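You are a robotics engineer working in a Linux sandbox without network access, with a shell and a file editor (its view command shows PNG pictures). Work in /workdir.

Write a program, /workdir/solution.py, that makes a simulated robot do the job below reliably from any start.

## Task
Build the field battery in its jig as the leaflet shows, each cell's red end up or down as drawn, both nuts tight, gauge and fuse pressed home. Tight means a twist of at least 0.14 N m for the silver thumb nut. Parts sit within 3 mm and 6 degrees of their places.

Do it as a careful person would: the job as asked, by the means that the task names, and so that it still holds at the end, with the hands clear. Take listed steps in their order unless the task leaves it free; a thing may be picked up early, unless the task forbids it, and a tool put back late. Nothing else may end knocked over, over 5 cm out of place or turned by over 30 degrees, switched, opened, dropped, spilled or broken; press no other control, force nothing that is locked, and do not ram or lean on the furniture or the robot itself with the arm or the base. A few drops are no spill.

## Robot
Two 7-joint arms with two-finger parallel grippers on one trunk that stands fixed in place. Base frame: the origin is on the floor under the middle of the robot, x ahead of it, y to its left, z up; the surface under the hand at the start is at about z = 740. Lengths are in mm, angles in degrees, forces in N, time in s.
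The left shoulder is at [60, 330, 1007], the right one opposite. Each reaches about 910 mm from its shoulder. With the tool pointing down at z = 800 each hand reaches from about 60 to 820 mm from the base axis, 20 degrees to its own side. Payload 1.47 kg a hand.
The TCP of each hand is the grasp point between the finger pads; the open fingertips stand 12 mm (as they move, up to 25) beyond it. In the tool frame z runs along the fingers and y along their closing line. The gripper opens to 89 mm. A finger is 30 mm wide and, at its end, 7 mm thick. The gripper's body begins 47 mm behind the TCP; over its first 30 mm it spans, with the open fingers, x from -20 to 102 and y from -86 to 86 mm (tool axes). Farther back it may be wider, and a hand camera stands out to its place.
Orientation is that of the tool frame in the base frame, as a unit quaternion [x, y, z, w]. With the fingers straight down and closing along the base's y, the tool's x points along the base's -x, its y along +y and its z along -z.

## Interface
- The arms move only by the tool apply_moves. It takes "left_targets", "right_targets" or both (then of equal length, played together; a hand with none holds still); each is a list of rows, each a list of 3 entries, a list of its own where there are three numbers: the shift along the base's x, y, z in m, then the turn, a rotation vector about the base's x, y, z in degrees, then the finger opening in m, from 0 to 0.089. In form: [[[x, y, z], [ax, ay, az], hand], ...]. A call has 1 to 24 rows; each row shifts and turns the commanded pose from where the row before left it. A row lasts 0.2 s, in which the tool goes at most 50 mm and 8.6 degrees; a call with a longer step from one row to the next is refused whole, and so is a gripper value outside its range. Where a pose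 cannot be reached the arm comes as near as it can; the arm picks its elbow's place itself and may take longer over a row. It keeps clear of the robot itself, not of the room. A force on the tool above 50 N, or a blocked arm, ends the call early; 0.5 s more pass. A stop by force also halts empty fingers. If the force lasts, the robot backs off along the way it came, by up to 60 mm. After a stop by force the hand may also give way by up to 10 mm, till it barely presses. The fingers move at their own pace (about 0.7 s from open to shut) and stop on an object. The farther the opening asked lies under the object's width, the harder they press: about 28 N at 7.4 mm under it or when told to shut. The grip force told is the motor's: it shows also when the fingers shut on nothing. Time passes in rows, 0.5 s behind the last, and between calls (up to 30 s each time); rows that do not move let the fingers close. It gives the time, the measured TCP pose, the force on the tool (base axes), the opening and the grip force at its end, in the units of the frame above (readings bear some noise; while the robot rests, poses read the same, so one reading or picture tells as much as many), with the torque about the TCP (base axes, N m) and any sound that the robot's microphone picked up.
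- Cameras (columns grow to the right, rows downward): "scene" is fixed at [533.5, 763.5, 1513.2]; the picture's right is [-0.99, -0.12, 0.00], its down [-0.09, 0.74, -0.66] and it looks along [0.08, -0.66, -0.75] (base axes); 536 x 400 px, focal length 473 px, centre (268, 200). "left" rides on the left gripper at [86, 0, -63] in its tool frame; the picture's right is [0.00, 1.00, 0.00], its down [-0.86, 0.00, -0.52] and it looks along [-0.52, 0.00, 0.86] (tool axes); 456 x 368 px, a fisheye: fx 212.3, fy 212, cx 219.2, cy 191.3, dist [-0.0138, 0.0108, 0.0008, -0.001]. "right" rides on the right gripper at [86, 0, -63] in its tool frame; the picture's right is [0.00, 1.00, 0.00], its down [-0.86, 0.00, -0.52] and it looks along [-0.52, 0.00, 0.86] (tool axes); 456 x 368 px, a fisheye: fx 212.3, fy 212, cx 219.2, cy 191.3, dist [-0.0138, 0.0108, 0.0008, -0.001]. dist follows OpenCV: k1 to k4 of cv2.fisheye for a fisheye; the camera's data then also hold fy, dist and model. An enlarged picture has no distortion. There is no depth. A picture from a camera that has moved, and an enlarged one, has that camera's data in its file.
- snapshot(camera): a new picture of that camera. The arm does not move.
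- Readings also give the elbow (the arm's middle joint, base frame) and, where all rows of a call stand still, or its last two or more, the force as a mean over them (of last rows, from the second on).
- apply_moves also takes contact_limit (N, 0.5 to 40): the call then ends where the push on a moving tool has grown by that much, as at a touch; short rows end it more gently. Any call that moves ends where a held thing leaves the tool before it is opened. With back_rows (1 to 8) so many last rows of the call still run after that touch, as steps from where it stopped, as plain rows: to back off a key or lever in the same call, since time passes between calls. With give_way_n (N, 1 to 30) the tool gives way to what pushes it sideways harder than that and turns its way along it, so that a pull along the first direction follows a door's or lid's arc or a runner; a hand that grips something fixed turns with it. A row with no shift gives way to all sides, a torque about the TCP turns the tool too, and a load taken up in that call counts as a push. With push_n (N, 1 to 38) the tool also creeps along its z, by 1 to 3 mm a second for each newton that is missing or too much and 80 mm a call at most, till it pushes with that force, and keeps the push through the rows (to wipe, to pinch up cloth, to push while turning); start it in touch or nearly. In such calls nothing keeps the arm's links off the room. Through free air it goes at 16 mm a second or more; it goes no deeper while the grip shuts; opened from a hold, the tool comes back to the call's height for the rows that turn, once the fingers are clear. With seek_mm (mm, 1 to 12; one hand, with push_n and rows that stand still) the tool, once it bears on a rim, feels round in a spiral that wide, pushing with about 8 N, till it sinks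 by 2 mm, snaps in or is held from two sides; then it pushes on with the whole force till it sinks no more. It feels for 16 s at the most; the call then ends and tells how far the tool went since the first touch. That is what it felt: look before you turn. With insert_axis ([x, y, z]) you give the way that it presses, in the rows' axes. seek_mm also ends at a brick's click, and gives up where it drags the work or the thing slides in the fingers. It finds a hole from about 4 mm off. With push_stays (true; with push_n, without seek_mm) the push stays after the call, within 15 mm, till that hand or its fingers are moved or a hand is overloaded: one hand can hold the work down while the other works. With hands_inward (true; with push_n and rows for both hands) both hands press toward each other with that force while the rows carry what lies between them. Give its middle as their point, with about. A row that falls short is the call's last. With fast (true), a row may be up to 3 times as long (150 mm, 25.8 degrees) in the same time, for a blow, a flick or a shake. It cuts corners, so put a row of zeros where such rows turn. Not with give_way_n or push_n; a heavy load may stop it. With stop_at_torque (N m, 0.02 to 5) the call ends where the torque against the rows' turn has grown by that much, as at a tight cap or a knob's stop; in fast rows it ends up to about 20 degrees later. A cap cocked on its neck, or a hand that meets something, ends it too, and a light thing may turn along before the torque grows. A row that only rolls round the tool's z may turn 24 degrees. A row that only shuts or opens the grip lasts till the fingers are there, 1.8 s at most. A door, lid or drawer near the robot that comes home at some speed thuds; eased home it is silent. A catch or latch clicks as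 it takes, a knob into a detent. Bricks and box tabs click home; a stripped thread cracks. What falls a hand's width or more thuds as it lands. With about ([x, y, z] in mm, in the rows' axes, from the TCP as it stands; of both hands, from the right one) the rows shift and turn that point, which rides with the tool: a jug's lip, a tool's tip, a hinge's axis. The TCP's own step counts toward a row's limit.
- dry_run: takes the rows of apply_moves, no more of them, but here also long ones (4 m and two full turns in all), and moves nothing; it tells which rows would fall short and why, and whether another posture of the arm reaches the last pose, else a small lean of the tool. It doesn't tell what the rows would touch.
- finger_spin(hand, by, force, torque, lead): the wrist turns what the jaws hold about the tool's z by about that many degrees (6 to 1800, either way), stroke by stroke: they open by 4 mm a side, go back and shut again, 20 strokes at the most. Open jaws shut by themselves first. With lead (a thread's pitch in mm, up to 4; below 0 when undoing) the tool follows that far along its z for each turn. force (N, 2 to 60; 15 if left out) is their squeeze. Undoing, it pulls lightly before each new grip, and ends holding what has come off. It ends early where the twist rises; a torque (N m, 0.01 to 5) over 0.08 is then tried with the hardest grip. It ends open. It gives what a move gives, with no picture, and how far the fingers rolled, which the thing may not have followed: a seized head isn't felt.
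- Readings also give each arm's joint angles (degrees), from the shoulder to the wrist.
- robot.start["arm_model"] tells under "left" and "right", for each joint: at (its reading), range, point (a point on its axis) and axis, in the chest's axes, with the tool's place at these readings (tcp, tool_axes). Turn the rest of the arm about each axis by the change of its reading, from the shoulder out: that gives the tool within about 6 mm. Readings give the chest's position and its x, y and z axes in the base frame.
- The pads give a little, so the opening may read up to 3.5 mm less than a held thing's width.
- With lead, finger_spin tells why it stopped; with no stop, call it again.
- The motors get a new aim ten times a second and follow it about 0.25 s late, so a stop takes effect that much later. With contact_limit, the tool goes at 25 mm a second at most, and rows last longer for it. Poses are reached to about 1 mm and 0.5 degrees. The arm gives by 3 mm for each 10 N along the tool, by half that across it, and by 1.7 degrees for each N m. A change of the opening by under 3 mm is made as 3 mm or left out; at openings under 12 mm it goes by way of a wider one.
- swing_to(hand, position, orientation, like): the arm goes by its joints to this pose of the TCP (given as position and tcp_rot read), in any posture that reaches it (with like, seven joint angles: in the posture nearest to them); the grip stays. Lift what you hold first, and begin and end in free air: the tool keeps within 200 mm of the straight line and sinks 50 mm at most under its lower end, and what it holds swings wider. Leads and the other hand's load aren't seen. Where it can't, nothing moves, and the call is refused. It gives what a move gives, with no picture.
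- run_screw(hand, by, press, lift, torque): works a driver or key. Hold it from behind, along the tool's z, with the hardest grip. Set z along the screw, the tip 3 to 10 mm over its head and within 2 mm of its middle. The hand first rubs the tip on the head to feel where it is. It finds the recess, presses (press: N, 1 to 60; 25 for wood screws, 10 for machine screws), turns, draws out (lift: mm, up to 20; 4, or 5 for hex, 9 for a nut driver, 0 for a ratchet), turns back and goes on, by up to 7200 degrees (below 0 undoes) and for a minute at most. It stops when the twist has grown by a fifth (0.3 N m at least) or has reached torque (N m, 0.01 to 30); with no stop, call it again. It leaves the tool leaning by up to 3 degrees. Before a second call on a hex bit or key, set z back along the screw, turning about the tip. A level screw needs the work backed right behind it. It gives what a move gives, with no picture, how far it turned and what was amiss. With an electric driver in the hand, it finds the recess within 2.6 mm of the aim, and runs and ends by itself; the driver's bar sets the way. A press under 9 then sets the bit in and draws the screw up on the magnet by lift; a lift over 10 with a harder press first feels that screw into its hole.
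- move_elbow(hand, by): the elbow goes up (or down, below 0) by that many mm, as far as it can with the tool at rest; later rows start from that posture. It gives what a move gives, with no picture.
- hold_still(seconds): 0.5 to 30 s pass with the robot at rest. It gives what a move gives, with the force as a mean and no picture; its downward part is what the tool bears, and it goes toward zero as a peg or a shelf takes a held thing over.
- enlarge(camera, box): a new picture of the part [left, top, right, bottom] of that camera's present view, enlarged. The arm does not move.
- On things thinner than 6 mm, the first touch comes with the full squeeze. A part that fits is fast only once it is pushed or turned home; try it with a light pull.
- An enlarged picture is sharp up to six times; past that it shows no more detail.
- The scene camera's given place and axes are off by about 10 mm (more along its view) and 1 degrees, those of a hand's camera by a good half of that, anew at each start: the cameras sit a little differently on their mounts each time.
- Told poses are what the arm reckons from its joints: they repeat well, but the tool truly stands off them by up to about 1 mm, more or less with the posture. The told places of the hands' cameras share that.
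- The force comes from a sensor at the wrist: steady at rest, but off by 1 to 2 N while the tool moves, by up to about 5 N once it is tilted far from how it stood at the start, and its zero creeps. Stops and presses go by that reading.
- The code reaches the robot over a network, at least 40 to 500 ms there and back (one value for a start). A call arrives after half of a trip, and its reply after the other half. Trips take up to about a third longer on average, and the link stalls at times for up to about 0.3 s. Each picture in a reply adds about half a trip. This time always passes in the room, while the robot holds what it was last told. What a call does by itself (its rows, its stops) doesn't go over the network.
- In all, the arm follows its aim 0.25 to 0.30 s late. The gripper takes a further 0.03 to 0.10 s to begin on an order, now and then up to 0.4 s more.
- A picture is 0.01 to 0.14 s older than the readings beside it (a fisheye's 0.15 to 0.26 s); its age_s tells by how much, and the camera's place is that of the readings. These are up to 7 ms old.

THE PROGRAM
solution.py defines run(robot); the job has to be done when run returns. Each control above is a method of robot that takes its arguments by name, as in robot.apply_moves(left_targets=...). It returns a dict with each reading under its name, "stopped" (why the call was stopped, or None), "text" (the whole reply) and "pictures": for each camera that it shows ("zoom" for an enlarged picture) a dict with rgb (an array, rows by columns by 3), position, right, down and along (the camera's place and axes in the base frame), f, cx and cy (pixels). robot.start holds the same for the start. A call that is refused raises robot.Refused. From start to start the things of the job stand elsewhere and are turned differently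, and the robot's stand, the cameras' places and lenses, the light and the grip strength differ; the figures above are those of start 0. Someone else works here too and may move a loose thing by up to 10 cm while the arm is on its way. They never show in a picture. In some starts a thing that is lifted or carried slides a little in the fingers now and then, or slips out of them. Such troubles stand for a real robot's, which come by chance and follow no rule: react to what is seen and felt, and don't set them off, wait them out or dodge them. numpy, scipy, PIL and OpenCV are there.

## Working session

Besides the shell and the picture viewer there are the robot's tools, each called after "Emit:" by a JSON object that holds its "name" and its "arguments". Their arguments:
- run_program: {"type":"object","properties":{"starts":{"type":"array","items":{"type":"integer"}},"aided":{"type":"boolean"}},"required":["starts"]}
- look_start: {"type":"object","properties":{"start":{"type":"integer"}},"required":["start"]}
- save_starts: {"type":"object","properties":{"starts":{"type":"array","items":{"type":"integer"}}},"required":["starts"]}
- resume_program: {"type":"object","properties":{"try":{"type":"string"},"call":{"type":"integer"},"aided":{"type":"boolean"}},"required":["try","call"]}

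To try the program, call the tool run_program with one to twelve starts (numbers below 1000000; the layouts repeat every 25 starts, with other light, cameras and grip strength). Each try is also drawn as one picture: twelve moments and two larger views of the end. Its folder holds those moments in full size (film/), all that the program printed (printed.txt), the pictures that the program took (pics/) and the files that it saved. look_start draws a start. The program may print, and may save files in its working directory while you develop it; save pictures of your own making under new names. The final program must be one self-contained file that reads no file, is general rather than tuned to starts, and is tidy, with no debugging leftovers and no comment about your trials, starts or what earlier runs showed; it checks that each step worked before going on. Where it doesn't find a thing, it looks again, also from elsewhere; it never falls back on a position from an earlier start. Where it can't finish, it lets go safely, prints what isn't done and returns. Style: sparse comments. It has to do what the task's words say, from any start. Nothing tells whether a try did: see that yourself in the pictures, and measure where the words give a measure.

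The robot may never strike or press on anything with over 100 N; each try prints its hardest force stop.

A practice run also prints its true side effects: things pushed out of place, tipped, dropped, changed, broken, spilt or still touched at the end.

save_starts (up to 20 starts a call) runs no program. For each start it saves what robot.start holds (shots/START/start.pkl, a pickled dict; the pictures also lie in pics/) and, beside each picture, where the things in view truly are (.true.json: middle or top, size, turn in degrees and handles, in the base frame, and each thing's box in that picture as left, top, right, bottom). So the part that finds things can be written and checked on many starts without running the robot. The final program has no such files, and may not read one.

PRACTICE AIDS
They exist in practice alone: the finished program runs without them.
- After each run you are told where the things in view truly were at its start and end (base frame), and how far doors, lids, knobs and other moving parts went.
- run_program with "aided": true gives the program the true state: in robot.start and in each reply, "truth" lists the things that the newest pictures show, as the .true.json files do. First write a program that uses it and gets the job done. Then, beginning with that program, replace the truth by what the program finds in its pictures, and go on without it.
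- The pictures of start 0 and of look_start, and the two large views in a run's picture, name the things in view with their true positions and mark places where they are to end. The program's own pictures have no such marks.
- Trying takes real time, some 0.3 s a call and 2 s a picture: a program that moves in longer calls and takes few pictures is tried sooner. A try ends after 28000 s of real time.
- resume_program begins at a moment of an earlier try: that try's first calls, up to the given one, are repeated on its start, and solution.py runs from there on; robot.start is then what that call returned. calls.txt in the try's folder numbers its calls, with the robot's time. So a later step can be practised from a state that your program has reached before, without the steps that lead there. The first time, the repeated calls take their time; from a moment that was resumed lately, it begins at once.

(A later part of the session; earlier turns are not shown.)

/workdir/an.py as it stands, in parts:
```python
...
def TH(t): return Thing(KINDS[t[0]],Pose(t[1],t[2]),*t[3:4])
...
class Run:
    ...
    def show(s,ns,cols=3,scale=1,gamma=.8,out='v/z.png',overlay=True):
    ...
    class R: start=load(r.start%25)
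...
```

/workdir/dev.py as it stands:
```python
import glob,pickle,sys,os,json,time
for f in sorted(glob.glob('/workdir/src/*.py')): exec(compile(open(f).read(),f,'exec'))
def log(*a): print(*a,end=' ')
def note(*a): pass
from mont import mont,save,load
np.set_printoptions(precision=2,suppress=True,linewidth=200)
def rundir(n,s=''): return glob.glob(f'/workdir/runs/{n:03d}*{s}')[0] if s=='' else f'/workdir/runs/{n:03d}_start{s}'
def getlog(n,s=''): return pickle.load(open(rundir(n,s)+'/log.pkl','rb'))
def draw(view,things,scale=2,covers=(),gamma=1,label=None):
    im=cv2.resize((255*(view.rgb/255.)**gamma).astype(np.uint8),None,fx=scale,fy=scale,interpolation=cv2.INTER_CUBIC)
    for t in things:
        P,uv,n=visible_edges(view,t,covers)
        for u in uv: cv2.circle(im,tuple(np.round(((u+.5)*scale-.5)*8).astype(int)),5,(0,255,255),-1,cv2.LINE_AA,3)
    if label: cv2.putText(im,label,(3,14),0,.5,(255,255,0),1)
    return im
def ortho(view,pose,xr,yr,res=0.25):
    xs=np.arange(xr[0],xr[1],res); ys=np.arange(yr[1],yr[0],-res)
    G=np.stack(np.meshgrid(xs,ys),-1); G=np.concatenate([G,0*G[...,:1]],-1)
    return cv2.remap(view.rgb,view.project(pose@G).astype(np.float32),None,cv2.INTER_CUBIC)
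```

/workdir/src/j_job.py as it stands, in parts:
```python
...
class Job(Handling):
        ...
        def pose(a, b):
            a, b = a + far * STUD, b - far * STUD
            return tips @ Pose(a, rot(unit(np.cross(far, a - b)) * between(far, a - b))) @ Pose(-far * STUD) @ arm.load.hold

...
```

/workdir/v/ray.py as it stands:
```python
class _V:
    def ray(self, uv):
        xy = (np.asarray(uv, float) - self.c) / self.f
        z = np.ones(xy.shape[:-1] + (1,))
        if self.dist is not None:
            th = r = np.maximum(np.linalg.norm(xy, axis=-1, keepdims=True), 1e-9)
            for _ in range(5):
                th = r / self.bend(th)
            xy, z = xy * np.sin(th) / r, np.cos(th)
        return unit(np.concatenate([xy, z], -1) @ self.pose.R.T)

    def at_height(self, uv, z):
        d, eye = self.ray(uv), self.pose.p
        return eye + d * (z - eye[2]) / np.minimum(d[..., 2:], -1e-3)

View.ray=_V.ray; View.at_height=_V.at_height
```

```bash
cd /workdir; ls runs/036_start106 | head -20; cat > t58.py <<'E'
from an import *
r=Run(36,106)
print([(m['tag'],m['n']) for m in r.marks][-14:])
for m in r.marks[-8:]:
    print(m['tag'],m['n'],[(t[0],np.round(TH(t).middle).tolist(),round(TH(t).pose.R[2,2],2),t[3:4]) for t in m['state']['loose']], [(t[0],np.round(TH(t).middle).tolist()) for t in m['state']['fixed']])
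print([n for n in r.V if 450<n<560])
r.show([n for n in r.V if 466<n<492][:9],3)
E
python t58.py
```

```text
calls.txt
film
film.png
log.pkl
pics
printed.txt
solution.py
[('step9', 321), ('trouble', 325), ('step10', 355), ('step11', 378), ('step12', 401), ('step13', 424), ('step14', 451), ('trouble', 465), ('trouble', 484), ('step15', 546), ('trouble', 546), ('trouble', 573), ('trouble', 600), ('end', 600)]
step14 451 [('gauge', [703.0, -354.0, 749.0], np.float64(1.0), (False,)), ('fuse', [377.0, -118.0, 743.0], np.float64(0.0), (False,)), ('nut', [647.0, 26.0, 746.0], np.float64(1.0), (False,)), ('nut', [516.0, 202.0, 746.0], np.float64(1.0), (False,))] [('jig', [657.0, -122.0, 750.0]), ('leaflet', [858.0, -178.0, 869.0]), ('rack', [591.0, 124.0, 743.0]), ('tray', [619.0, -336.0, 742.0])]
trouble 465 [('gauge', [703.0, -354.0, 749.0], np.float64(1.0), (False,)), ('fuse', [377.0, -118.0, 743.0], np.float64(0.0), (False,)), ('nut', [647.0, 26.0, 746.0], np.float64(1.0), (False,))] [('jig', [657.0, -122.0, 750.0]), ('leaflet', [858.0, -178.0, 869.0]), ('rack', [591.0, 124.0, 743.0]), ('tray', [619.0, -336.0, 742.0])]
trouble 484 [('gauge', [703.0, -354.0, 749.0], np.float64(1.0), (False,)), ('fuse', [377.0, -118.0, 743.0], np.float64(0.0), (False,)), ('nut', [647.0, 26.0, 746.0], np.float64(1.0), (False,))] [('jig', [657.0, -122.0, 750.0]), ('leaflet', [858.0, -178.0, 869.0]), ('rack', [591.0, 124.0, 743.0]), ('tray', [619.0, -336.0, 742.0])]
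step15 546 [('gauge', [703.0, -354.0, 749.0], np.float64(1.0), (False,)), ('fuse', [377.0, -118.0, 743.0], np.float64(0.0), (False,)), ('nut', [617.0, 85.0, 757.0], np.float64(0.0), (False,))] [('jig', [657.0, -122.0, 750.0]), ('leaflet', [858.0, -178.0, 869.0]), ('rack', [591.0, 124.0, 743.0]), ('tray', [619.0, -336.0, 742.0])]
trouble 546 [('gauge', [703.0, -354.0, 749.0], np.float64(1.0), (False,)), ('fuse', [377.0, -118.0, 743.0], np.float64(0.0), (False,))] [('jig', [657.0, -122.0, 750.0]), ('leaflet', [858.0, -178.0, 869.0]), ('rack', [591.0, 124.0, 743.0]), ('tray', [619.0, -336.0, 742.0])]
trouble 573 [('gauge', [703.0, -354.0, 749.0], np.float64(1.0), (False,)), ('fuse', [377.0, -118.0, 743.0], np.float64(0.0), (False,))] [('jig', [657.0, -122.0, 750.0]), ('leaflet', [858.0, -178.0, 869.0]), ('rack', [591.0, 124.0, 743.0]), ('tray', [619.0, -336.0, 742.0])]
trouble 600 [('gauge', [703.0, -354.0, 749.0], np.float64(1.0), (False,)), ('fuse', [377.0, -118.0, 743.0], np.float64(0.0), (False,))] [('jig', [657.0, -122.0, 750.0]), ('leaflet', [858.0, -178.0, 869.0]), ('rack', [591.0, 124.0, 743.0]), ('tray', [619.0, -336.0, 742.0])]
end 600 [('gauge', [703.0, -354.0, 749.0], np.float64(1.0), (False,)), ('fuse', [377.0, -118.0, 743.0], np.float64(0.0), (False,))] [('jig', [657.0, -122.0, 750.0]), ('leaflet', [858.0, -178.0, 869.0]), ('rack', [591.0, 124.0, 743.0]), ('tray', [619.0, -336.0, 742.0])]
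[451, 453, 455, 457, 462, 471, 473, 475, 477, 482, 484, 491, 493, 495, 497, 499, 501, 503, 505, 510, 512, 514, 516, 518, 520, 525, 527, 529, 534, 538, 540, 546, 548, 550, 552, 554, 556, 558]
```

View /workdir/v/z.png

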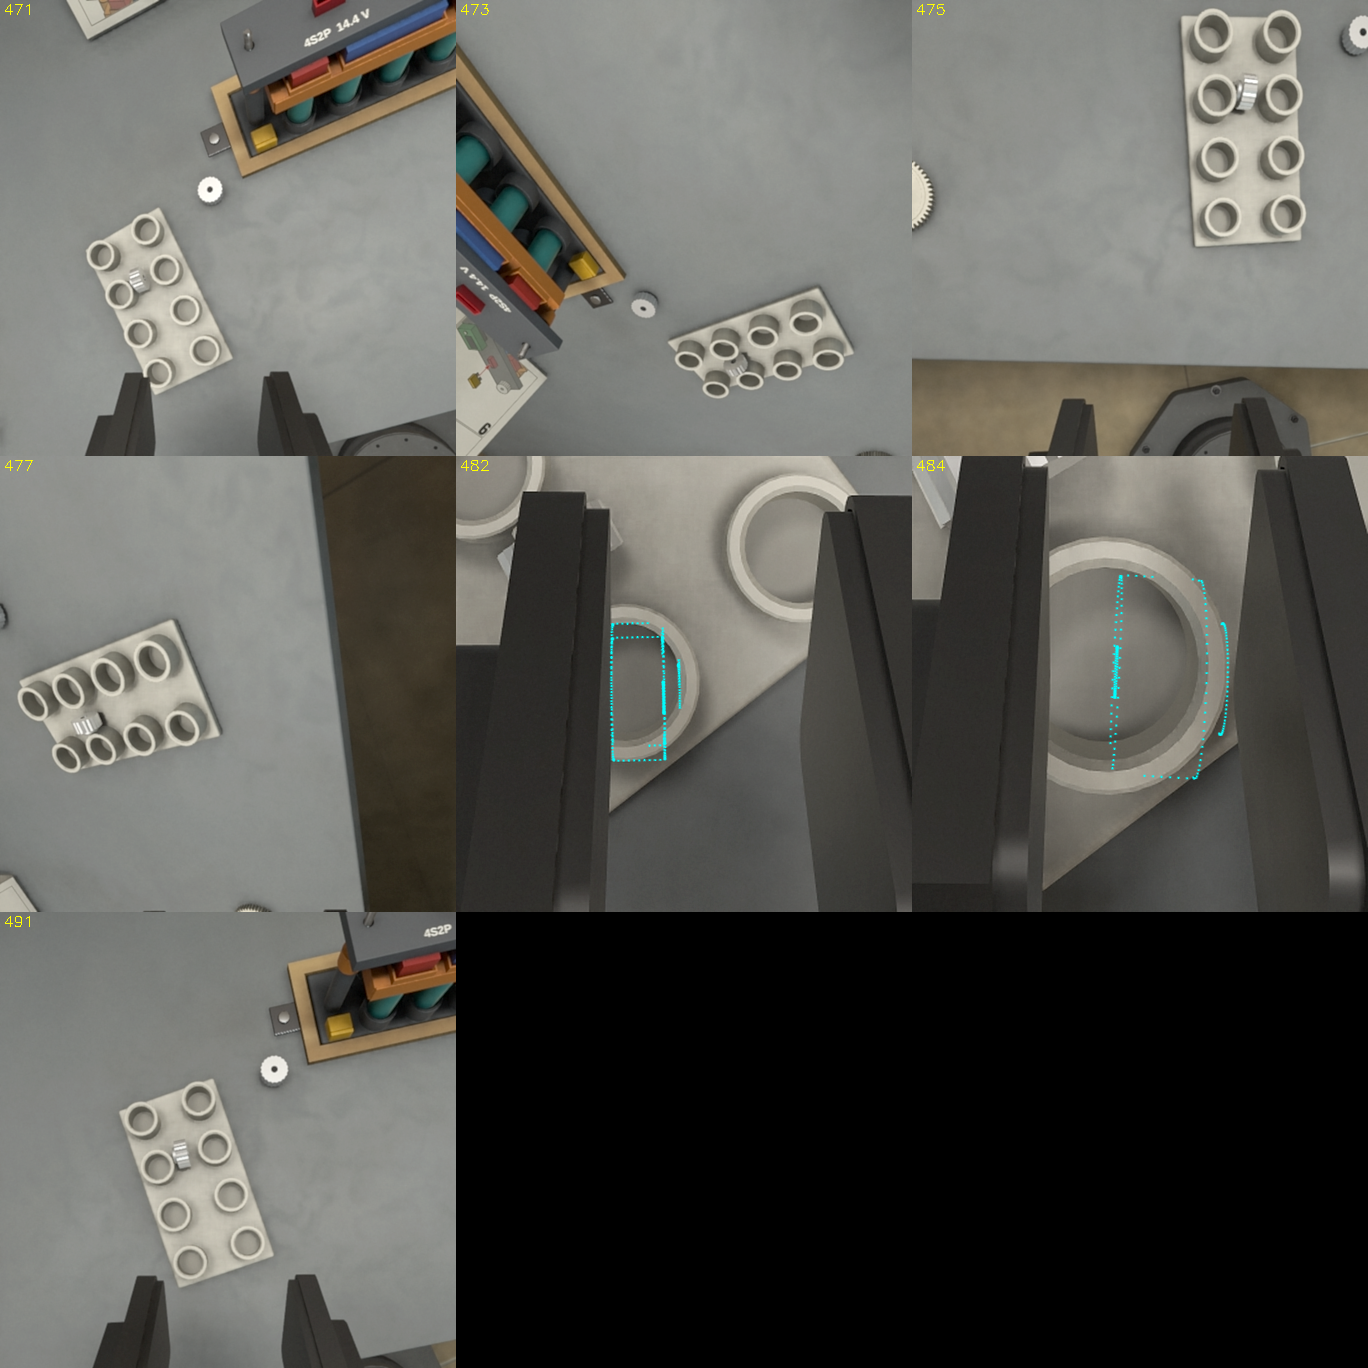

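```bash
cd /workdir; cat src/e_find.py
```

```text
# ---------------------------------------------------------------- finding things

BENCH = ((-490, 350), (-300, 240))


def settle(views, thing, slack, reaches=(6, 4, 3, 2, 2), covers=(), axes=UPRIGHT):
    """Fit the thing's pose to the edges in the views; `slack` is how far it may be off along and about `axes`."""
    start, pivot = thing.pose, Pose(thing.middle, axes)
    x, free = np.zeros(6), np.flatnonzero(slack)

    def placed(x):
        return pivot.nudged(x * slack) @ pivot.inv @ start

    for reach in reaches:
        matches, weights = [], []
        for view in views:
            P, uv, normal = visible_edges(view, thing, covers)
            if len(P):
                offset, weight = match_edges(view, uv, normal, reach)
                matches.append((view, P, uv + normal * offset[:, None], normal))
                weights.append(weight)
        if not matches:
            break

        def misfit(x):
            return np.concatenate([((v.project(placed(x) @ P) - uv) * n).sum(1) for v, P, uv, n in matches])

        e, step = misfit(x), np.zeros(len(free))
        J = np.array([(misfit(x + 1e-3 * np.eye(6)[i]) - e) / 1e-3 for i in free]).T
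        for _ in range(6):
            w = 0.3 * np.concatenate(weights) / (1 + ((e + J @ step) / (0.3 * reach)) ** 2)
            step = -np.linalg.solve(J.T @ (J * w[:, None]) + np.eye(len(free)), J.T @ (w * e) + x[free])
        x[free] += step
        thing.pose = placed(x)
    return thing


def agreement(views, thing, covers=(), within=1.0):
    """The share of the thing's visible edges that the pictures show."""
    hits = [[0.0] * 5]
    for view in views:
        P, uv, normal = visible_edges(view, thing, covers)
        if len(P):
            offset, weight = match_edges(view, uv, normal, 3)
            hits.append((abs(offset) < within) * np.clip(2.5 * weight, 0, 1))
    return float(np.mean(np.concatenate(hits)))


def markings(views, thing, covers=()):
    """How well the thing's coloured marks show where they should."""
    shown = []
    for view in views:
        for point, colour in thing.kind.marks:
            p = thing.pose @ [point]
            uv = view.project(p)
            if view.inside(uv)[0] and view.unhidden(p, [thing, *covers])[0]:
                shown.append(view.sample(view.colours[colour], uv)[0])
    return float(np.mean(shown)) if shown else 0.5


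def grid(x, y, z, cell):
    return np.stack(np.meshgrid(np.arange(*x, cell), np.arange(*y, cell), [z], indexing="ij"), -1)[:, :, 0]


def outline(lx, ly, yaw, cell, rounded=False):
    """A small map of the distance outside a rectangle or circle, and of the side (0 to 3) each point is on."""
    s = np.arange(-(n := int(np.hypot(lx, ly) / 2 / cell + 20 / cell)), n + 1) * cell
    p = np.stack(np.meshgrid(s, s, indexing="ij"), -1) @ rot([0, 0, yaw])[:2, :2]
    dx, dy = abs(p[..., 0]) - lx / 2, abs(p[..., 1]) - ly / 2
    side = np.where(dx > dy, p[..., 0] > 0, 2 + (p[..., 1] > 0))
    return np.linalg.norm(p, axis=-1) - lx / 2 if rounded else np.maximum(dx, dy), side


def mean_over(image, mask):
    return cv2.filter2D(image, -1, mask.astype(np.float32) / max(1, int(mask.sum())), borderType=cv2.BORDER_CONSTANT)


def spot_jig(view, near=(600, 0), half=520, cell=3.0, yaws=range(-180, 0, 3)):
    """The wooden ring round a dark middle, with a score."""
    places = grid(*((c - half - 130, c + half + 130) for c in near[:2]), TABLE + 7, cell)
    uv = view.project(places)
    rgb = view.sample(view.rgb, uv).astype(np.float32) * view.inside(uv)[..., None]
    warm = np.log((rgb[..., 0] + 15) / (rgb[..., 2] + 15)).clip(-0.3, 0.8)
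    found = []
    for yaw in yaws:
        d, side = outline(212, 72, yaw, cell)
        ring = np.minimum(*(mean_over(warm, (abs(d) < 4) & (side == i)) for i in (2, 3)))
        score = ring - np.maximum(mean_over(warm, d < -9), mean_over(warm, abs(d - 14) < 4))
        k = np.unravel_index(score.argmax(), score.shape)
        found.append((float(score[k]), flat(*places[k][:2], TABLE, yaw)))
    return max(found, key=lambda f: f[0])


def take_grey(view, jig):
    """Set the view's white balance from the bare table in it."""
    uv = view.project(jig @ grid((-480, 310), (-280, 120), 0, 5.0)).reshape(-1, 2)
    rgb = view.sample(view.rgb, uv[view.inside(uv)]).astype(float) + 1
    plain = (rgb.max(1) < 1.45 * rgb.min(1)) & (rgb.min(1) > 35)
    if plain.sum() > 20:
        view.grey = np.median(rgb[plain], axis=0)
    return view


def spot_leaflet(views, jig):
    """The pale sheet that leans behind the jig."""
    x, y = np.meshgrid(np.arange(-260, 261, 10), np.arange(70, 280, 5))
    places = np.stack([x, y, 0 * x], -1).reshape(-1, 1, 3)
    along = np.linspace(-200, 200, 14)
    inner = [[a, 0, 6] for a in along] + [[a, 0, h] for a in (-204, 204) for h in (20, 50, 80)]
    outer = [[a, -8, 0] for a in along] + [[a, 0, h] for a in (-222, 222) for h in (20, 50, 80)]
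    found = []
    for yaw in range(-40, 41, 2):
        R, score = rot([0, 0, yaw]) @ rot([-30, 0, 0]), 0
        for view in views:
            a, b = (view.project(jig @ (places + np.array(p) @ R.T)) for p in (inner, outer))
            step = view.sample(view.colours["bright"], a) - view.sample(view.colours["bright"], b)
            score = score + (step * view.inside(a) * view.inside(b)).mean(1)
        found.append((score.max(), jig @ Pose(places[score.argmax(), 0], R)))
    return Thing(LEAFLET, max(found, key=lambda f: f[0])[1])


def colour_plan(views, colour, places, heights, covers):
    """How much of the colour shows over each place; tall things count most where seen from the side."""
    total, count = 0, 1e-6
    for view in views:
        free = view.uncovered(covers)
        for h in heights:
            p = places + Z * h
            uv, ray = view.project(p), p - view.pose.p
            weight = view.inside(uv) * view.sample(free, uv) * (ray @ view.pose.R[:, 2] > 20)
            distance = np.linalg.norm(ray, axis=-1)
            if len(heights) > 1:
                weight = weight * (view.f[0] / distance) ** 2 * np.clip(np.hypot(*ray.T[:2]).T / distance - 0.25, 0.01, 0.3)
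            else:
                weight = weight * (view.f[0] * ray[..., 2] / distance ** 2) ** 4
            total, count = total + weight * view.sample(view.colours[colour], uv), count + weight
    return np.where(count > 2e-6, total / count, 0.35 * (colour == "black")).astype(np.float32)


def height_under(point, things):
    """How far the rack or the tray raises what stands at this point."""
    under = [t for t in things if t.kind in (RACK, TRAY) and np.all(abs(t.pose.inv @ point)[:2] < t.kind.size[:2] / 2)]
    return max([t.kind.size[2] for t in under], default=0.0)


def candidates(views, kind, rest, region, covers, taken, most, cell=2.0):
    """Poses in which the kind's colour fills the outline of its coloured patch, with scores."""
    frame, xs, ys = region
    places = frame @ grid(xs, ys, 0, cell)
    middle, size = (kind.middle, kind.size) if kind.sides and rest[2, 2] < 0.5 else kind.patch
    lx, ly, lz = abs(rest) @ size
    level = (kind.resting(rest, 0, 0, 0, 0) @ middle)[2]
    rounded = kind.turns > 2 and abs(rest[2, 2]) > 0.5
    plan = colour_plan(views, kind.colour, places, np.linspace(6, lz - 4, 6) if lz > 40 else [level + 0.3 * lz],
                       [c for c in covers if c.kind not in (RACK, TRAY)])
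    yaws, scores = [0] if rounded else np.arange(0, 180, 4 if lx > 100 else 10), []
    for yaw in yaws:
        d, side = outline(lx, ly, yaw, cell, rounded)
        round_it = np.sort([mean_over(plan, (abs(d - 6) < 2.5) & (side == i)) for i in range(4)], 0)
        scores.append(mean_over(plan, d < -1) - (round_it[2] + round_it[3]) / 2)
    score, turn = np.max(scores, 0), np.argmax(scores, 0)
    found = []
    while len(found) < most and score.max() > 0.04:
        k = np.unravel_index(score.argmax(), score.shape)
        pose = kind.resting(rest, 0, 0, frame.yaw + yaws[turn[k]], frame.p[2])
        pose = pose.shifted((places[k] - pose @ middle) * [1, 1, 0] + Z * height_under(places[k], covers))
        if not any(overlap(Thing(kind, pose), other) for other in taken):
            found.append((float(score[k]), pose))
        score[np.linalg.norm(places - places[k], axis=-1) < min(20, 0.5 * min(lx, ly) + 7)] = 0
    return found


def edge_strength(view, points, across):
    """The mean contrast across the edge points of each of several poses."""
    uv = view.project(points)
    change = view.sample(view.tone, uv + across) - view.sample(view.tone, uv - across)
    return np.sqrt(np.minimum(np.linalg.norm(change, axis=-1), 0.5)).mean(1)


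def sweep(view, thing, turns, span, covers=(), axes=UPRIGHT):
    """Turn the thing about the last of the axes and shift it along the others, to where its edges are strongest."""
    pivot, start, best = Pose(thing.pose @ thing.kind.patch[0], axes), thing.pose, (-1, thing.pose)
    pixel = norm(view.pose.p - pivot.p) / view.f[0]
    step = max(1.5 * pixel, span / 7)
    shifts = grid((-span, span + 0.01), (-span, span + 0.01), 0, step).reshape(-1, 1, 3) @ axes.T
    for turn in turns:
        thing.pose = pivot.nudged([0, 0, 0, 0, 0, turn]) @ pivot.inv @ start
        P, _, normal = visible_edges(view, thing, covers)
        if len(P) > 5:
            some = slice(None, None, len(P) // 150 + 1)
            strength = edge_strength(view, thing.pose @ P[some] + shifts, normal[some] * step / pixel)
            if strength.max() > best[0]:
                best = (strength.max(), thing.pose.shifted(shifts[strength.argmax(), 0]))
    thing.pose = best[1]
    return thing


def anneal(views, tints, thing, covers):
    """Shift and tip the thing at random, ever less, to where its colour (`tints`) and its edges show best."""
    kind, dice = thing.kind, np.random.default_rng(0)
    spread = np.repeat([6, min(20, 1400 / kind.size.max())], 3)
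    for scale in 0.78 ** np.arange(10):
        pivot, moves = thing.pose @ kind.patch[0], dice.normal(size=(500, 6)) * spread * scale * (np.arange(500) > 0)[:, None]
        turns, score = rot(moves[:, 3:]).transpose(0, 2, 1), 0

        def moved(points):
            return pivot + moves[:, None, :3] + (thing.pose @ points - pivot) @ turns

        for view in views:
            P, _, normal = visible_edges(view, thing, covers)
            some = slice(None, None, len(P) // 80 + 1)
            score = score + view.sample(tints[view], view.project(moved(kind.core))).mean(1)
            if len(P) > 5:
                score = score + 1.5 * edge_strength(view, moved(P[some]), normal[some] * (1 + 5 * scale))
        best = moves[score.argmax()]
        thing.pose = Pose(pivot + best[:3], rot(best[3:])) @ Pose(-pivot) @ thing.pose
    return thing


def as_seen(view, thing):
    """A copy of the thing's kind whose edges are those that the view shows of it."""
    P, uv, normal = visible_edges(view, thing)
    offset, weight = match_edges(view, uv, normal, 6)
    axes = view.pose.R[:, :2].T @ thing.pose.R
    pixel = (view.pose.inv @ thing.pose @ P)[:, 2] / view.f[0]
    points, tangents = P + (normal * (offset * pixel)[:, None]) @ axes, np.c_[normal[:, 1], -normal[:, 0]] @ axes
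    kind = copy(thing.kind)
    kind.shape = Shape().add(points[weight > 0.4], tangents[weight > 0.4])
    return kind


class Load:
    """A part in the fingers; `hold` is the tool's pose in the part's axes."""

    def __init__(self, arm, thing, view):
        self.arm, self.kind, self.width = arm, thing.kind, arm.width
        self.hold, self.look = thing.pose.inv @ arm.pose, as_seen(view, thing)
        self.down, self.last_held = -arm.pose.R[2], thing.middle

    def check(self, view):
        """Follow the part if it has slid between the pads; true if the picture shows how it is held."""
        tcp = self.arm.pose
        held, axes = tcp @ self.hold.inv, tcp.R @ ON_SIDE

        def merit(part):
            moved = norm(part.middle - held @ self.kind.middle) + norm(rotvec(part.pose.R @ held.R.T)) / 3
            return agreement([view], part, (), 1.5) - 0.01 * min(moved, 8)

        def best_of(poses):
            fits = [settle([view], Thing(self.look, pose), (1, 1, 0.1, 0.1, 0.1, 1.5), (6, 4, 3, 2), (), axes) for pose in poses]
            return max(fits, key=merit)

        def slid(part, drops, turns):
            ways = [-Z] + [tcp.R @ self.down] * int(between(tcp.R @ self.down, -Z) > 10)
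            pivots = [tcp.nudged([0, 0, 0, 0, turn, 0]) @ tcp.inv for turn in turns]
            return [part.pose.shifted(way * drop) for way in ways for drop in drops] + [pivot @ part.pose for pivot in pivots]

        best = before = Thing(self.look, held)
        for drops, turns in ((np.arange(-3, 9, 0.75), range(-12, 13, 2)), (np.arange(-9, 30, 0.75), range(-30, 31, 2))):
            if merit(best) < 0.85:
                best = max(best, best_of(slid(before, drops, turns)), key=merit)
        log(f"m{merit(before):.2f}")
        if merit(best) > merit(before) + 0.1:
            log("SLID", round(merit(best), 2), (tcp.R.T @ (best.middle - held @ self.kind.middle)).round(1), rotvec(tcp.R.T @ best.pose.R @ self.hold.R).round())
            self.hold = best.pose.inv @ tcp
        return merit(best) > 0.5

    def confirm(self, view):
        if not self.check(view):
            raise Trouble(f"the {self.kind.name} has shifted in the fingers")


def seeing(views, point, most=3):
    """The sharpest views of this point, one from each standpoint."""
    good = []
    for v in sorted(views, key=lambda v: norm(v.pose.p - point) / v.f[0]):
        fresh = all(norm(v.pose.p - other.pose.p) > 20 for other in good)
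        if fresh and v.inside(v.project(point), 15) and (v.pose.inv @ point)[2] > 20 and v.unhidden(point[None])[0]:
            good.append(v)
    return good[:most]


def headings(view, kind, rest, pose, covers):
    """A rough pose turned to fit the view, either way round where that matters."""
    rounded = kind.turns > 2 and abs(rest[2, 2]) > 0.5
    turns = [0] if rounded else np.arange(-30, 31, 1.5) if kind in (LID, BLACK) else np.arange(-10, 11, 2.5)
    return [sweep(view, Thing(kind, pose), np.add(turns, half), 7 if kind in (CELL, BLACK) else 4, covers)
            for half in ((0, 180) if kind.turns == 1 or abs(rest[2, 2]) < 0.5 else (0,))]


def find(views, kind, region, covers, most=1, taken=(), falls=()):
    """Up to `most` things of this kind that stand on the bench, the surest first."""
    found = []
    for rest in kind.rests + falls:
        for score, pose in candidates(views, kind, rest, region, covers, taken, 2 * most + {BLACK: 8, LID: 12, RACK: 14}.get(kind, 3)):
            shown = seeing(views, pose @ kind.middle)
            for thing in headings(shown[0], kind, rest, pose, covers) if shown else ():
                settle(shown[:1], thing, (5, 5, 0.3 if kind.size[0] > 100 else 1.5, 0, 0, 5), (4, 3, 2), covers)
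                fit, marks = agreement(shown[:1], thing, covers, 1.3), markings(shown[:2], thing, covers)
                found.append((fit + min(score, 1.5 * fit) + 0.5 * marks, thing, shown))
    things = []
    for sure, thing, shown in sorted(found, key=lambda f: -f[0]):
        if sure > 1.25 and len(things) < most and not any(overlap(thing, other) for other in [*things, *taken]):
            log(f"{kind.name[:3]}{sure:.2f}")
            level = TABLE + height_under(thing.middle, covers) + thing.extent[2] / 2
            sight = shown[0].pose.p - thing.middle
            thing.pose = thing.pose.shifted(sight / sight[2] * (level - thing.middle[2]))
            things.append(thing)
    return things


def unrolled(thing):
    """The pose without the turn that does not show on a round part."""
    kind, axis = thing.kind, thing.pose.R[:, 2]
    if kind.turns <= 2:
        return thing.pose
    R = rot([0, 0, azimuth(axis)]) @ rot([0, between(axis, Z), 0])
    return Pose(thing.middle - R @ kind.middle, R)


def credit(views, thing, covers):
    """How well the views bear the thing out, though each may show it a little aside."""
    shown, fits = seeing(views, thing.middle), []
    sunk = np.any([other.holds(thing.pose @ thing.kind.core) for other in covers], 0).mean()
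    if len(shown) < 2 or thing.bottom < TABLE - 6 or sunk > 0.12:
        return 0.0
    for view in shown:
        seen = settle([view], Thing(thing.kind, thing.pose), (0.5, 0.5, 0, 0, 0, 0), (5, 3, 2), covers, view.pose.R)
        fits.append(agreement([view], seen, covers, 1.3) + 0.5 * markings([view], seen, covers))
    return float(np.mean(fits))


def find_astray(views, kind, region, things):
    """A part that may have fallen anyhow, also on other things; None if the views do not show it."""
    frame, xs, ys = region
    alike = [t for t in things if t.kind in (kind, LEAFLET)]
    tints = {view: view.colours[kind.colour] * view.uncovered(alike) for view in views}
    guesses = [(score, rest, pose) for lift in range(0, 109, 12) for rest in kind.rests + kind.falls
               for score, pose in candidates(views, kind, rest, (frame.shifted(Z * lift), xs, ys), alike, (), 3)]
    cloud = np.concatenate([thing.cloud for thing in things])
    standing = find(views, kind, region, things, 2, [t for t in things if t.kind in (kind, JIG)], kind.falls)
    found = [(credit(views, thing, things) + 0.1, thing) for thing in standing]
    for _, rest, pose in sorted(guesses, key=lambda guess: -guess[0])[:14]:
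        shown = seeing(views, pose @ kind.middle)
        for guess in headings(shown[0], kind, rest, pose, things) if len(shown) > 1 else ():
            for start in (guess, anneal(shown, tints, Thing(kind, guess.pose), things)):
                thing = Thing(kind, unrolled(settle(shown, start, (4, 4, 4, 4, 4, 4), (10, 7, 5, 3, 2), things)), True)
                found.append((credit(views, thing, things) - 0.2 * (thing.gap(cloud) > 6), thing))
    sure, thing = max(found, key=lambda f: f[0], default=(0, None))
    log("astray", np.round(sorted((f[0] for f in found), reverse=True)[:3], 2), thing and (thing.propped, (frame.inv @ thing.middle).round().tolist()))
    return thing if sure > 1.0 else None


def other_way_round(view, thing, covers):
    """The thing with its ends exchanged or upside down, if the view shows it so; else None."""
    def merit(t):
        return agreement([view], t, covers, 1.5) + (0.17 * t.fallen if t.kind is NUT else markings([view], t, covers))

    kind, pivot = thing.kind, Pose(thing.kind.middle if thing.kind.sides else thing.kind.patch[0])
    turns = [OVERTURNED] + [rot([0, 0, 180]), rot([0, 180, 0])] * (kind.turns == 1)
    others = [sweep(view, Thing(kind, thing.pose @ Pose(pivot.p, turn) @ pivot.inv), [0], 4, covers) for turn in turns]
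    turned = max((settle([view], other, (2, 2, 0, 0, 0, 2), (4, 3, 2), covers) for other in others), key=merit)
    log(f"r{merit(thing) - merit(turned):.2f}")
    return turned if merit(turned) > merit(thing) + 0.1 else None


def overlap(a, b):
    """Whether the middle of either lies over the other."""
    def over(a, b):
        p = b.pose.inv @ np.r_[a.middle[:2], b.middle[2]] - b.kind.middle
        return np.all(abs(p) < b.kind.size / 2 + 4)

    return over(a, b) or over(b, a)
```

```bash
cd /workdir; cat src/c_parts.py; cat hook.py
```

```text
# ---------------------------------------------------------------- the parts

TABLE = 740.0
STUD = 86.0
COLLAR = 2.8
CUPS = [(36.0 * i, 31.0 * j) for i in (-1.5, -0.5, 0.5, 1.5) for j in (0.5, -0.5)]
UPRIGHT, OVERTURNED = np.eye(3), rot([180, 0, 0])
ON_SIDE, ON_END = rot([90, 0, 0]), rot([0, 90, 0])


class Kind:
    """A part in its own axes: z up and from 0, as it sits in the battery (a cell with its red end up).

    `rests` are the attitudes it is worked from; one that has `sides` may also fall on these or on its top.
    """

    def __init__(self, name, shape, size, colour=None, turns=2, marks=(), rests=(UPRIGHT,), patch=None, sides=()):
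        self.name, self.shape, self.size, self.colour = name, shape, np.array(size, float), colour
        self.turns, self.marks, self.rests, self.sides = turns, marks, rests, sides
        self.falls = (*sides, OVERTURNED) if sides else ()
        self.middle = Z * size[2] / 2
        self.patch = np.array(patch or (self.middle, size), float)
        self.low, self.high = (np.array([f(s, 0) for s in shape.solids]) for f in (np.min, np.max))
        self.cloud = np.concatenate(shape.solids)

    def resting(self, rest, x, y, yaw, level=TABLE):
        R = rot([0, 0, yaw]) @ rest
        return Pose(np.array([x, y, level + abs(R[2]) @ self.size / 2]) - R @ self.middle, R)

    @cached_property
    def core(self):
        """Points spread through the coloured patch."""
        return self.patch[0] + 0.8 * self.patch[1] * np.random.default_rng(0).uniform(-0.5, 0.5, (60, 3))

    def likenesses(self):
        return [flat(0, 0, 0, 360 * i / self.turns) for i in range(self.turns)]


def jig_kind():
    s = Shape().rect(0, 0, 7.1, 199, 61).rect(0, 0, 7.1, 226, 84).solid(0, 0, 226, 84, 0, 7)
    for x, y in CUPS:
        s.circle(x, y, 21, 13.1).circle(x, y, 21, 9.35).circle(x, y, 8.3, 6.25).tube(x, y, 13.1, 8, 21, 9.35, False)
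    for x in (-STUD, STUD):
        s.tube(x, 0, 6.85, 8, 59).circle(x, 0, 59, 6.85).tube(x, 0, 2.45, 59, 108).circle(x, 0, 108, 2.0)
    s.solid(-87, -20, 20, 18, 7, 20)
    return Kind("jig", s, (226, 84, 21), marks=[((-86, -20, 20), "yellow")])


def cell_kind():
    s = Shape(1.5).tube(0, 0, 9.05, 0.5, 64.1)
    for z, r in ((0, 7.1), (0.6, 9.08), (52.5, 9.05), (64, 9.1), (64.75, 4.45), (65, 3.1)):
        s.circle(0, 0, z, r)
    marks = []
    for d in (X, Y, -X, -Y):
        marks += [(6.7 * d + 64.1 * Z, "red"), (9.1 * d + 58 * Z, "red"), (3 * d - 0.1 * Z, "grey")]
        marks += [(9.1 * d + z * Z, "teal") for z in (8, 25, 42)]
    return Kind("cell", s, (18, 18, 65), "cell", 24, marks, (UPRIGHT, OVERTURNED, ON_END))


def frame_kind():
    s = Shape().solid(0, 0, 158, 58, 0, 6)
    for x, y in CUPS:
        s.circle(x, y, 13.2, 13.2).circle(x, y, 13.2, 9.6)
    for x in (-STUD, STUD):
        s.circle(x, 0, 13.2, 2.7).circle(x, 0, 13.2, 8.4).tube(x, 0, 8.4, 0, 13.2, 2.7, False)
    for x, size in ((-54, 27), (54, 27), (0, 63)):
        s.rect(x, 0, 17.2, size, 58).rect(x, 0, 17.2, size - 3, 55)
        for j in (-1, 1):
            s.solid(x, j * 28.25, size, 1.5, 0, 17.2).solid(x + j * (size / 2 - 0.75), 0, 1.5, 58, 0, 17.2)
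    return Kind("frame", s, (160, 58, 17.2), "orange", marks=[((x, 0, 13.2), "orange") for x in (-91.5, 91.5)])


def block_kind(colour, length):
    s = Shape(1.5).box(0, 0, length + 0.1, 52.1, 0.3, 13.8).rect(0, 0, 0, length - 6, 46)
    size, sides = (length, 52, 14), (ON_END, ON_END.T)
    marks = [((x, y, 14), colour) for x in (-7, 7) for y in (-16, 16)] + [((0, y, 14), "bright") for y in (-3, 3) if length < 30]
    marks += [((x, y, 0), "bright" if colour == "black" else "grey") for x in (-5, 5) for y in (-16, 16)]
    if colour == "black":
        return Kind("black block", s, size, "bright", 2, marks, patch=((0, 0, 14), (10, 5, 0)), sides=sides)
    return Kind(colour + " block", s, size, colour, 2, marks, sides=sides)


def lid_kind():
    s = Shape().box(0, 0, 196, 44, 0, 9.1).box(-36, 0, 18, 5.6, 9.1, 17).rect(-36, 0, 17, 16, 3.2)
    for j in (-1, 1):
        s.circle(j * STUD, 0, 9.1, 2.8).box(22, 8 * j, 26.5, 5.3, 9.1, 17.3).rect(22, 8 * j, 17.3, 23.8, 3)
    marks = [((x, y, 17.2), "red") for x in (-42, -36, -30) for y in (-2, 2)]
    return Kind("lid", s, (196, 44, 9.1), "red", 1, marks, patch=((-36, 0, 13), (19, 9, 8)))


def nut_kind():
    s = Shape(1.0).tube(0, 0, 10.7, COLLAR, 12, 2.8).tube(0, 0, 6, 0, COLLAR, 2.8, False)
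    s.circle(0, 0, COLLAR, 10.7).circle(0, 0, 12, 10.7)
    s.add(*Shape(0.3).circle(0, 0, 12, 2.8).edges(Z)).add(*Shape(0.5).circle(0, 0, 0, 3.3).circle(0, 0, 0, 6).edges(Z))
    marks = [((0, 0, z), "black") for z in (0, 12)]
    return Kind("nut", s, (21.4, 21.4, 12), "bright", 24, marks, sides=(ON_SIDE, ON_SIDE.T))


def gauge_kind():
    s = Shape(1.0).box(0, 0, 39.7, 25.3, 5.7, 18).rect(-5, 0, 18.2, 24.2, 12.2).circle(14.1, 0, 19, 3.03)
    for y in (-8, 8):
        s.solid(0, y, 22, 2, 0, 6).line([-10, y, 0], [10, y, 0])
    marks = [((14.1, 0, 19), "bright"), ((-13, 0, 18.2), "black")] + [((x, 0, 5.7), "green") for x in (-14, 0, 14)]
    return Kind("gauge", s, (40, 26, 18), "green", 1, marks, sides=(ON_SIDE, ON_SIDE.T))


def fuse_kind():
    s = Shape(1.0).box(0, 0, 18.8, 4.5, 6.5, 19.4)
    for x in (-4.6, 4.6):
        s.solid(x, 0, 5.4, 0.8, 0, 6.5).line([x - 2.7, 0, 0], [x + 2.7, 0, 0])
        s.line([x - 2.7, 0, 0], [x - 2.7, 0, 6.5]).line([x + 2.7, 0, 0], [x + 2.7, 0, 6.5])
    marks = [((x, y, z), "yellow") for x in (-6, 6) for y in (-3, 3) for z in (10, 17)]
    marks += [((x, y, 2), "grey") for x in (-4.7, 4.7) for y in (-0.5, 0.5)]
    return Kind("fuse", s, (19, 6, 20), "yellow", 2, marks, (ON_SIDE,), ((0, 0, 13), (19, 6, 13)))


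def rack_kind():
    s = Shape().box(0, 0, 83, 155, 0, 6)
    for x in (-24, 24):
        for y in (-60, -20, 20, 60):
            s.circle(x, y, 21, 13).circle(x, y, 21, 10.5).tube(x, y, 13, 6, 21, 10.5, False)
    return Kind("rack", s, (83, 155, 6), "bright")


def tray_kind():
    s = Shape().box(0, 0, 60, 100, 0, 4).box(0, 25, 33, 29, 4, 12).box(0, -29, 25, 13, 4, 12)
    return Kind("tray", s, (60, 100, 4), "pink", 1)


JIG, CELL, FRAME, LID, NUT = jig_kind(), cell_kind(), frame_kind(), lid_kind(), nut_kind()
RED, BLUE, BLACK = block_kind("red", 23), block_kind("blue", 59), block_kind("black", 23)
GAUGE, FUSE, RACK, TRAY = gauge_kind(), fuse_kind(), rack_kind(), tray_kind()
LEAFLET = Kind("leaflet", Shape(8.0).box(0, 1, 420, 2, 0, 297), (420, 2, 297))
COUNTS = {FRAME: 1, LID: 1, BLUE: 1, RED: 1, GAUGE: 1, FUSE: 1, CELL: 8, BLACK: 1, NUT: 2}


class Thing:
    """`propped` if it has come to rest on or against other things; `vouched` if a second look has borne it out."""

    def __init__(self, kind, pose, propped=False):
        self.kind, self.pose, self.propped, self.vouched = kind, pose, propped, False

    @property
    def middle(self):
        return self.pose @ self.kind.middle

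    @property
    def extent(self):
        return abs(self.pose.R) @ self.kind.size

    @property
    def levelled(self):
        """Its pose, turned about its middle so that the axis nearest to the vertical stands upright."""
        up = self.pose.R[:, abs(self.pose.R[2]).argmax()]
        up = up * np.sign(up[2])
        return Pose(self.middle, rot(unit(np.cross(up, Z)) * between(up, Z))) @ Pose(-self.middle) @ self.pose

    @property
    def cloud(self):
        return self.pose @ self.kind.cloud

    @property
    def top(self):
        return self.middle[2] + self.extent[2] / 2

    @property
    def bottom(self):
        k = self.kind
        return self.pose.p[2] + np.minimum(k.low * self.pose.R[2], k.high * self.pose.R[2]).sum(1).min()

    @property
    def fallen(self):
        return bool(self.kind.sides) and self.pose.R[2, 2] < 0.7

    def on_table(self, lift=0.0):
        """The same thing, moved straight up or down to the table."""
        return Thing(self.kind, self.pose.shifted(Z * (TABLE + lift + self.extent[2] / 2 - self.middle[2])))

    def holds(self, points):
        """Which of the points lie inside it."""
        p = self.pose.inv @ points
        return self.kind.shape.hides(p, p + 0.01, 0.5)

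    def gap(self, points, far=25.0):
        """Distance from this thing's boxes to the nearest of the points."""
        low, high, p = self.kind.low, self.kind.high, self.pose.inv @ points
        p = p[np.all((p > low.min(0) - far) & (p < high.max(0) + far), 1), None]
        return min(far, np.sqrt((np.maximum(low - p, p - high).clip(0) ** 2).sum(-1).min(initial=far ** 2)))


def tip_depth(opening):
    """How far the fingertips stand beyond the TCP."""
    return np.sqrt(3600 - (opening / 2 - 7) ** 2) - 35


@cache
def hand_kind(opening, whole=True):
    """The gripper (if whole, with its camera and the wrist) as boxes in the tool's axes."""
    s, w, t = Shape(5.0), opening / 2, tip_depth(opening)
    for j in (-1, 1):
        s.solid(0, j * (w + 3.5), 32, 7, t - 40, t).solid(0, j * (w + 10), 18, 7, t - 46, t - 6)
        s.solid(0, j * (w + 13), 28, 14, t - 56, t - 38).solid(0, j * (w + 24), 28, 22, t - 64, t - 47)
        s.solid(0, j * (w + 32), 28, 28, t - 84, t - 57)
    s.solid(0, 0, 52, 104, -70, -44)
    if whole:
        s.solid(0, 0, 74, 108, -150, -70).solid(-44, 0, 28, 60, -120, -80).solid(0, 0, 92, 92, -290, -150)
        s.solid(94, 0, 40, 44, -92, -58).solid(60, 0, 60, 24, -135, -85)
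    return Kind("hand", s, (0, 0, 0))


def fingers_kind(opening):
    """The edges of the fingertips that the hand's camera sees."""
    s, w, t = Shape(1.0), opening / 2, tip_depth(opening)
    for j in (-1, 1):
        s.solid(0, j * (w + 4), 28, 5, t - 38, t - 3)
        s.line([-14.5, j * w, t - 6], [-14.5, j * w, t - 35]).line([-11, j * w, t - 1.4], [13, j * w, t - 1.4])
        s.line([15.9, j * (w + 7), t - 3], [15.9, j * (w + 7), t - 15])
        for z in (t - 2.45, t - 39.8):
            s.line([15.9, j * (w + 3), z], [15.9, j * (w + 6.4), z])
    return Kind("fingers", s, (0, 0, 0))


import pickle as _pk, time as _time
LOG=dict(views=[],fits=[],calls=[],marks=[]); _N=[0]; _T0=_time.time()
def _P(p): return (p.p.copy(),p.R.copy())
def _TH(t): return (t.kind.name,)+_P(t.pose)+(t.propped,t.vouched)
_call=Link.call
def _hcall(self,name,**a):
    _N[0]+=1
    if _N[0]>1450: raise SystemError('too long')
    try: r=_call(self,name,**a)
    except Trouble as e:
        LOG['calls'].append(dict(n=_N[0],name=name,args=a,refused=str(e))); raise
    LOG['calls'].append(dict(n=_N[0],name=name,args=a,reply={k:v for k,v in r.items() if k not in('pictures','arm_model')})); return r
Link.call=_hcall
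_view=Arm.view
def _hview(self,pic):
    v=_view(self,pic)
    if pic is not self.lens:
        v.n=_N[0]; LOG['views'].append(dict(n=v.n,side=self.side,pic={k:x for k,x in pic.items() if k!='rgb'},tcp=_P(self.pose),width=self.width,camera=_P(self.camera)))
    return v
Arm.view=_hview
_settle=settle; _QUIET=[0]
def settle(views,thing,*a,**k):
    b=_TH(thing); r=_settle(views,thing,*a,**k)
    if not _QUIET[0]:
        cov=k.get('covers',a[2] if len(a)>2 else ())
        LOG['fits'].append(dict(at=_N[0],views=[v.n for v in views],before=b,after=_TH(thing),covers=[_TH(c) for c in cov if c is not thing],slack=a[0] if a else k.get('slack')))
    return r
_find=find
def find(*a,**k):
    _QUIET[0]+=1
    try: return _find(*a,**k)
    finally: _QUIET[0]-=1
_fa=find_astray
def find_astray(views,kind,region,things):
    _QUIET[0]+=1
    try: t=_fa(views,kind,region,things)
    finally: _QUIET[0]-=1
    LOG.setdefault('astray',[]).append(dict(views=[v.n for v in views],kind=kind.name,region=(_P(region[0]),)+tuple(region[1:]),things=[_TH(x) for x in things],found=t and _TH(t))); return t
def log(*a):
    LOG['text']=LOG.get('text','')+' '.join(str(x) for x in a)+' '
    if a and str(a[0]).startswith('\n'): LOG['text']+=f'@{_N[0]} '
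def note(tag,job=None,**k):
    st=None if job is None or job.frame is None else dict(frame=_P(job.frame),fixed=[_TH(t) for t in job.fixed],loose=[_TH(t) for t in job.loose],built=[_TH(t) for t in job.built],done=getattr(job,'done',0),arms=[dict(camera=_P(a.camera),opening=a.opening,load=a.load and dict(kind=a.load.kind.name,hold=_P(a.load.hold),width=a.load.width)) for a in job.arms])
    LOG['marks'].append(dict(n=_N[0],tag=tag,state=st,wall=_time.time()-_T0,**k)); dump()
def dump(): _pk.dump(LOG,open('log.pkl','wb'))
_RES=None
def begin(robot):
    if _RES is None:
        LOG['start']={k:v for k,v in robot.start.items() if k!='pictures'}; LOG['lens']={s:{k:v for k,v in robot.start['pictures'][s].items() if k!='rgb'} for s in('left','right')}
        return Job(robot),0
    S=_RES['start']; LOG['start']={k:v for k,v in S.items() if k!='pictures'}; LOG['lens']={s:dict(p) for s,p in S['pictures'].items()}
    for p in S['pictures'].values(): p['rgb']=np.zeros((368,456,3),np.uint8)
    class R:
        start=S
        def __getattr__(s,n): return getattr(robot,n)
    b=Job(R()); b.link.state=_RES['last']; st=_RES['mark']['state']; _N[0]=_RES['mark']['n']
    K={k.name:k for k in list(globals().values()) if isinstance(k,Kind)}
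    b.frame=Pose(*st['frame']); b.fixed,b.loose,b.built=([Thing(K[t[0]],Pose(t[1],t[2]),*t[3:4]) for t in st[k]] for k in('fixed','loose','built')); b.jig,b.leaflet=b.fixed[:2]
    for a,s in zip(b.arms,st['arms']):
        a.camera=Pose(*s['camera']); a.opening=s['opening']; a.aim=a.pose; L=s['load']
        if L: a.load=Load.__new__(Load); a.load.__dict__.update(arm=a,kind=K[L['kind']],hold=Pose(*L['hold']),look=K[L['kind']],width=L['width'],down=np.array([0,0,1.]),last_held=a.pose.p)
    b.done=st['done']
    note('survey',b); return b,b.done
```

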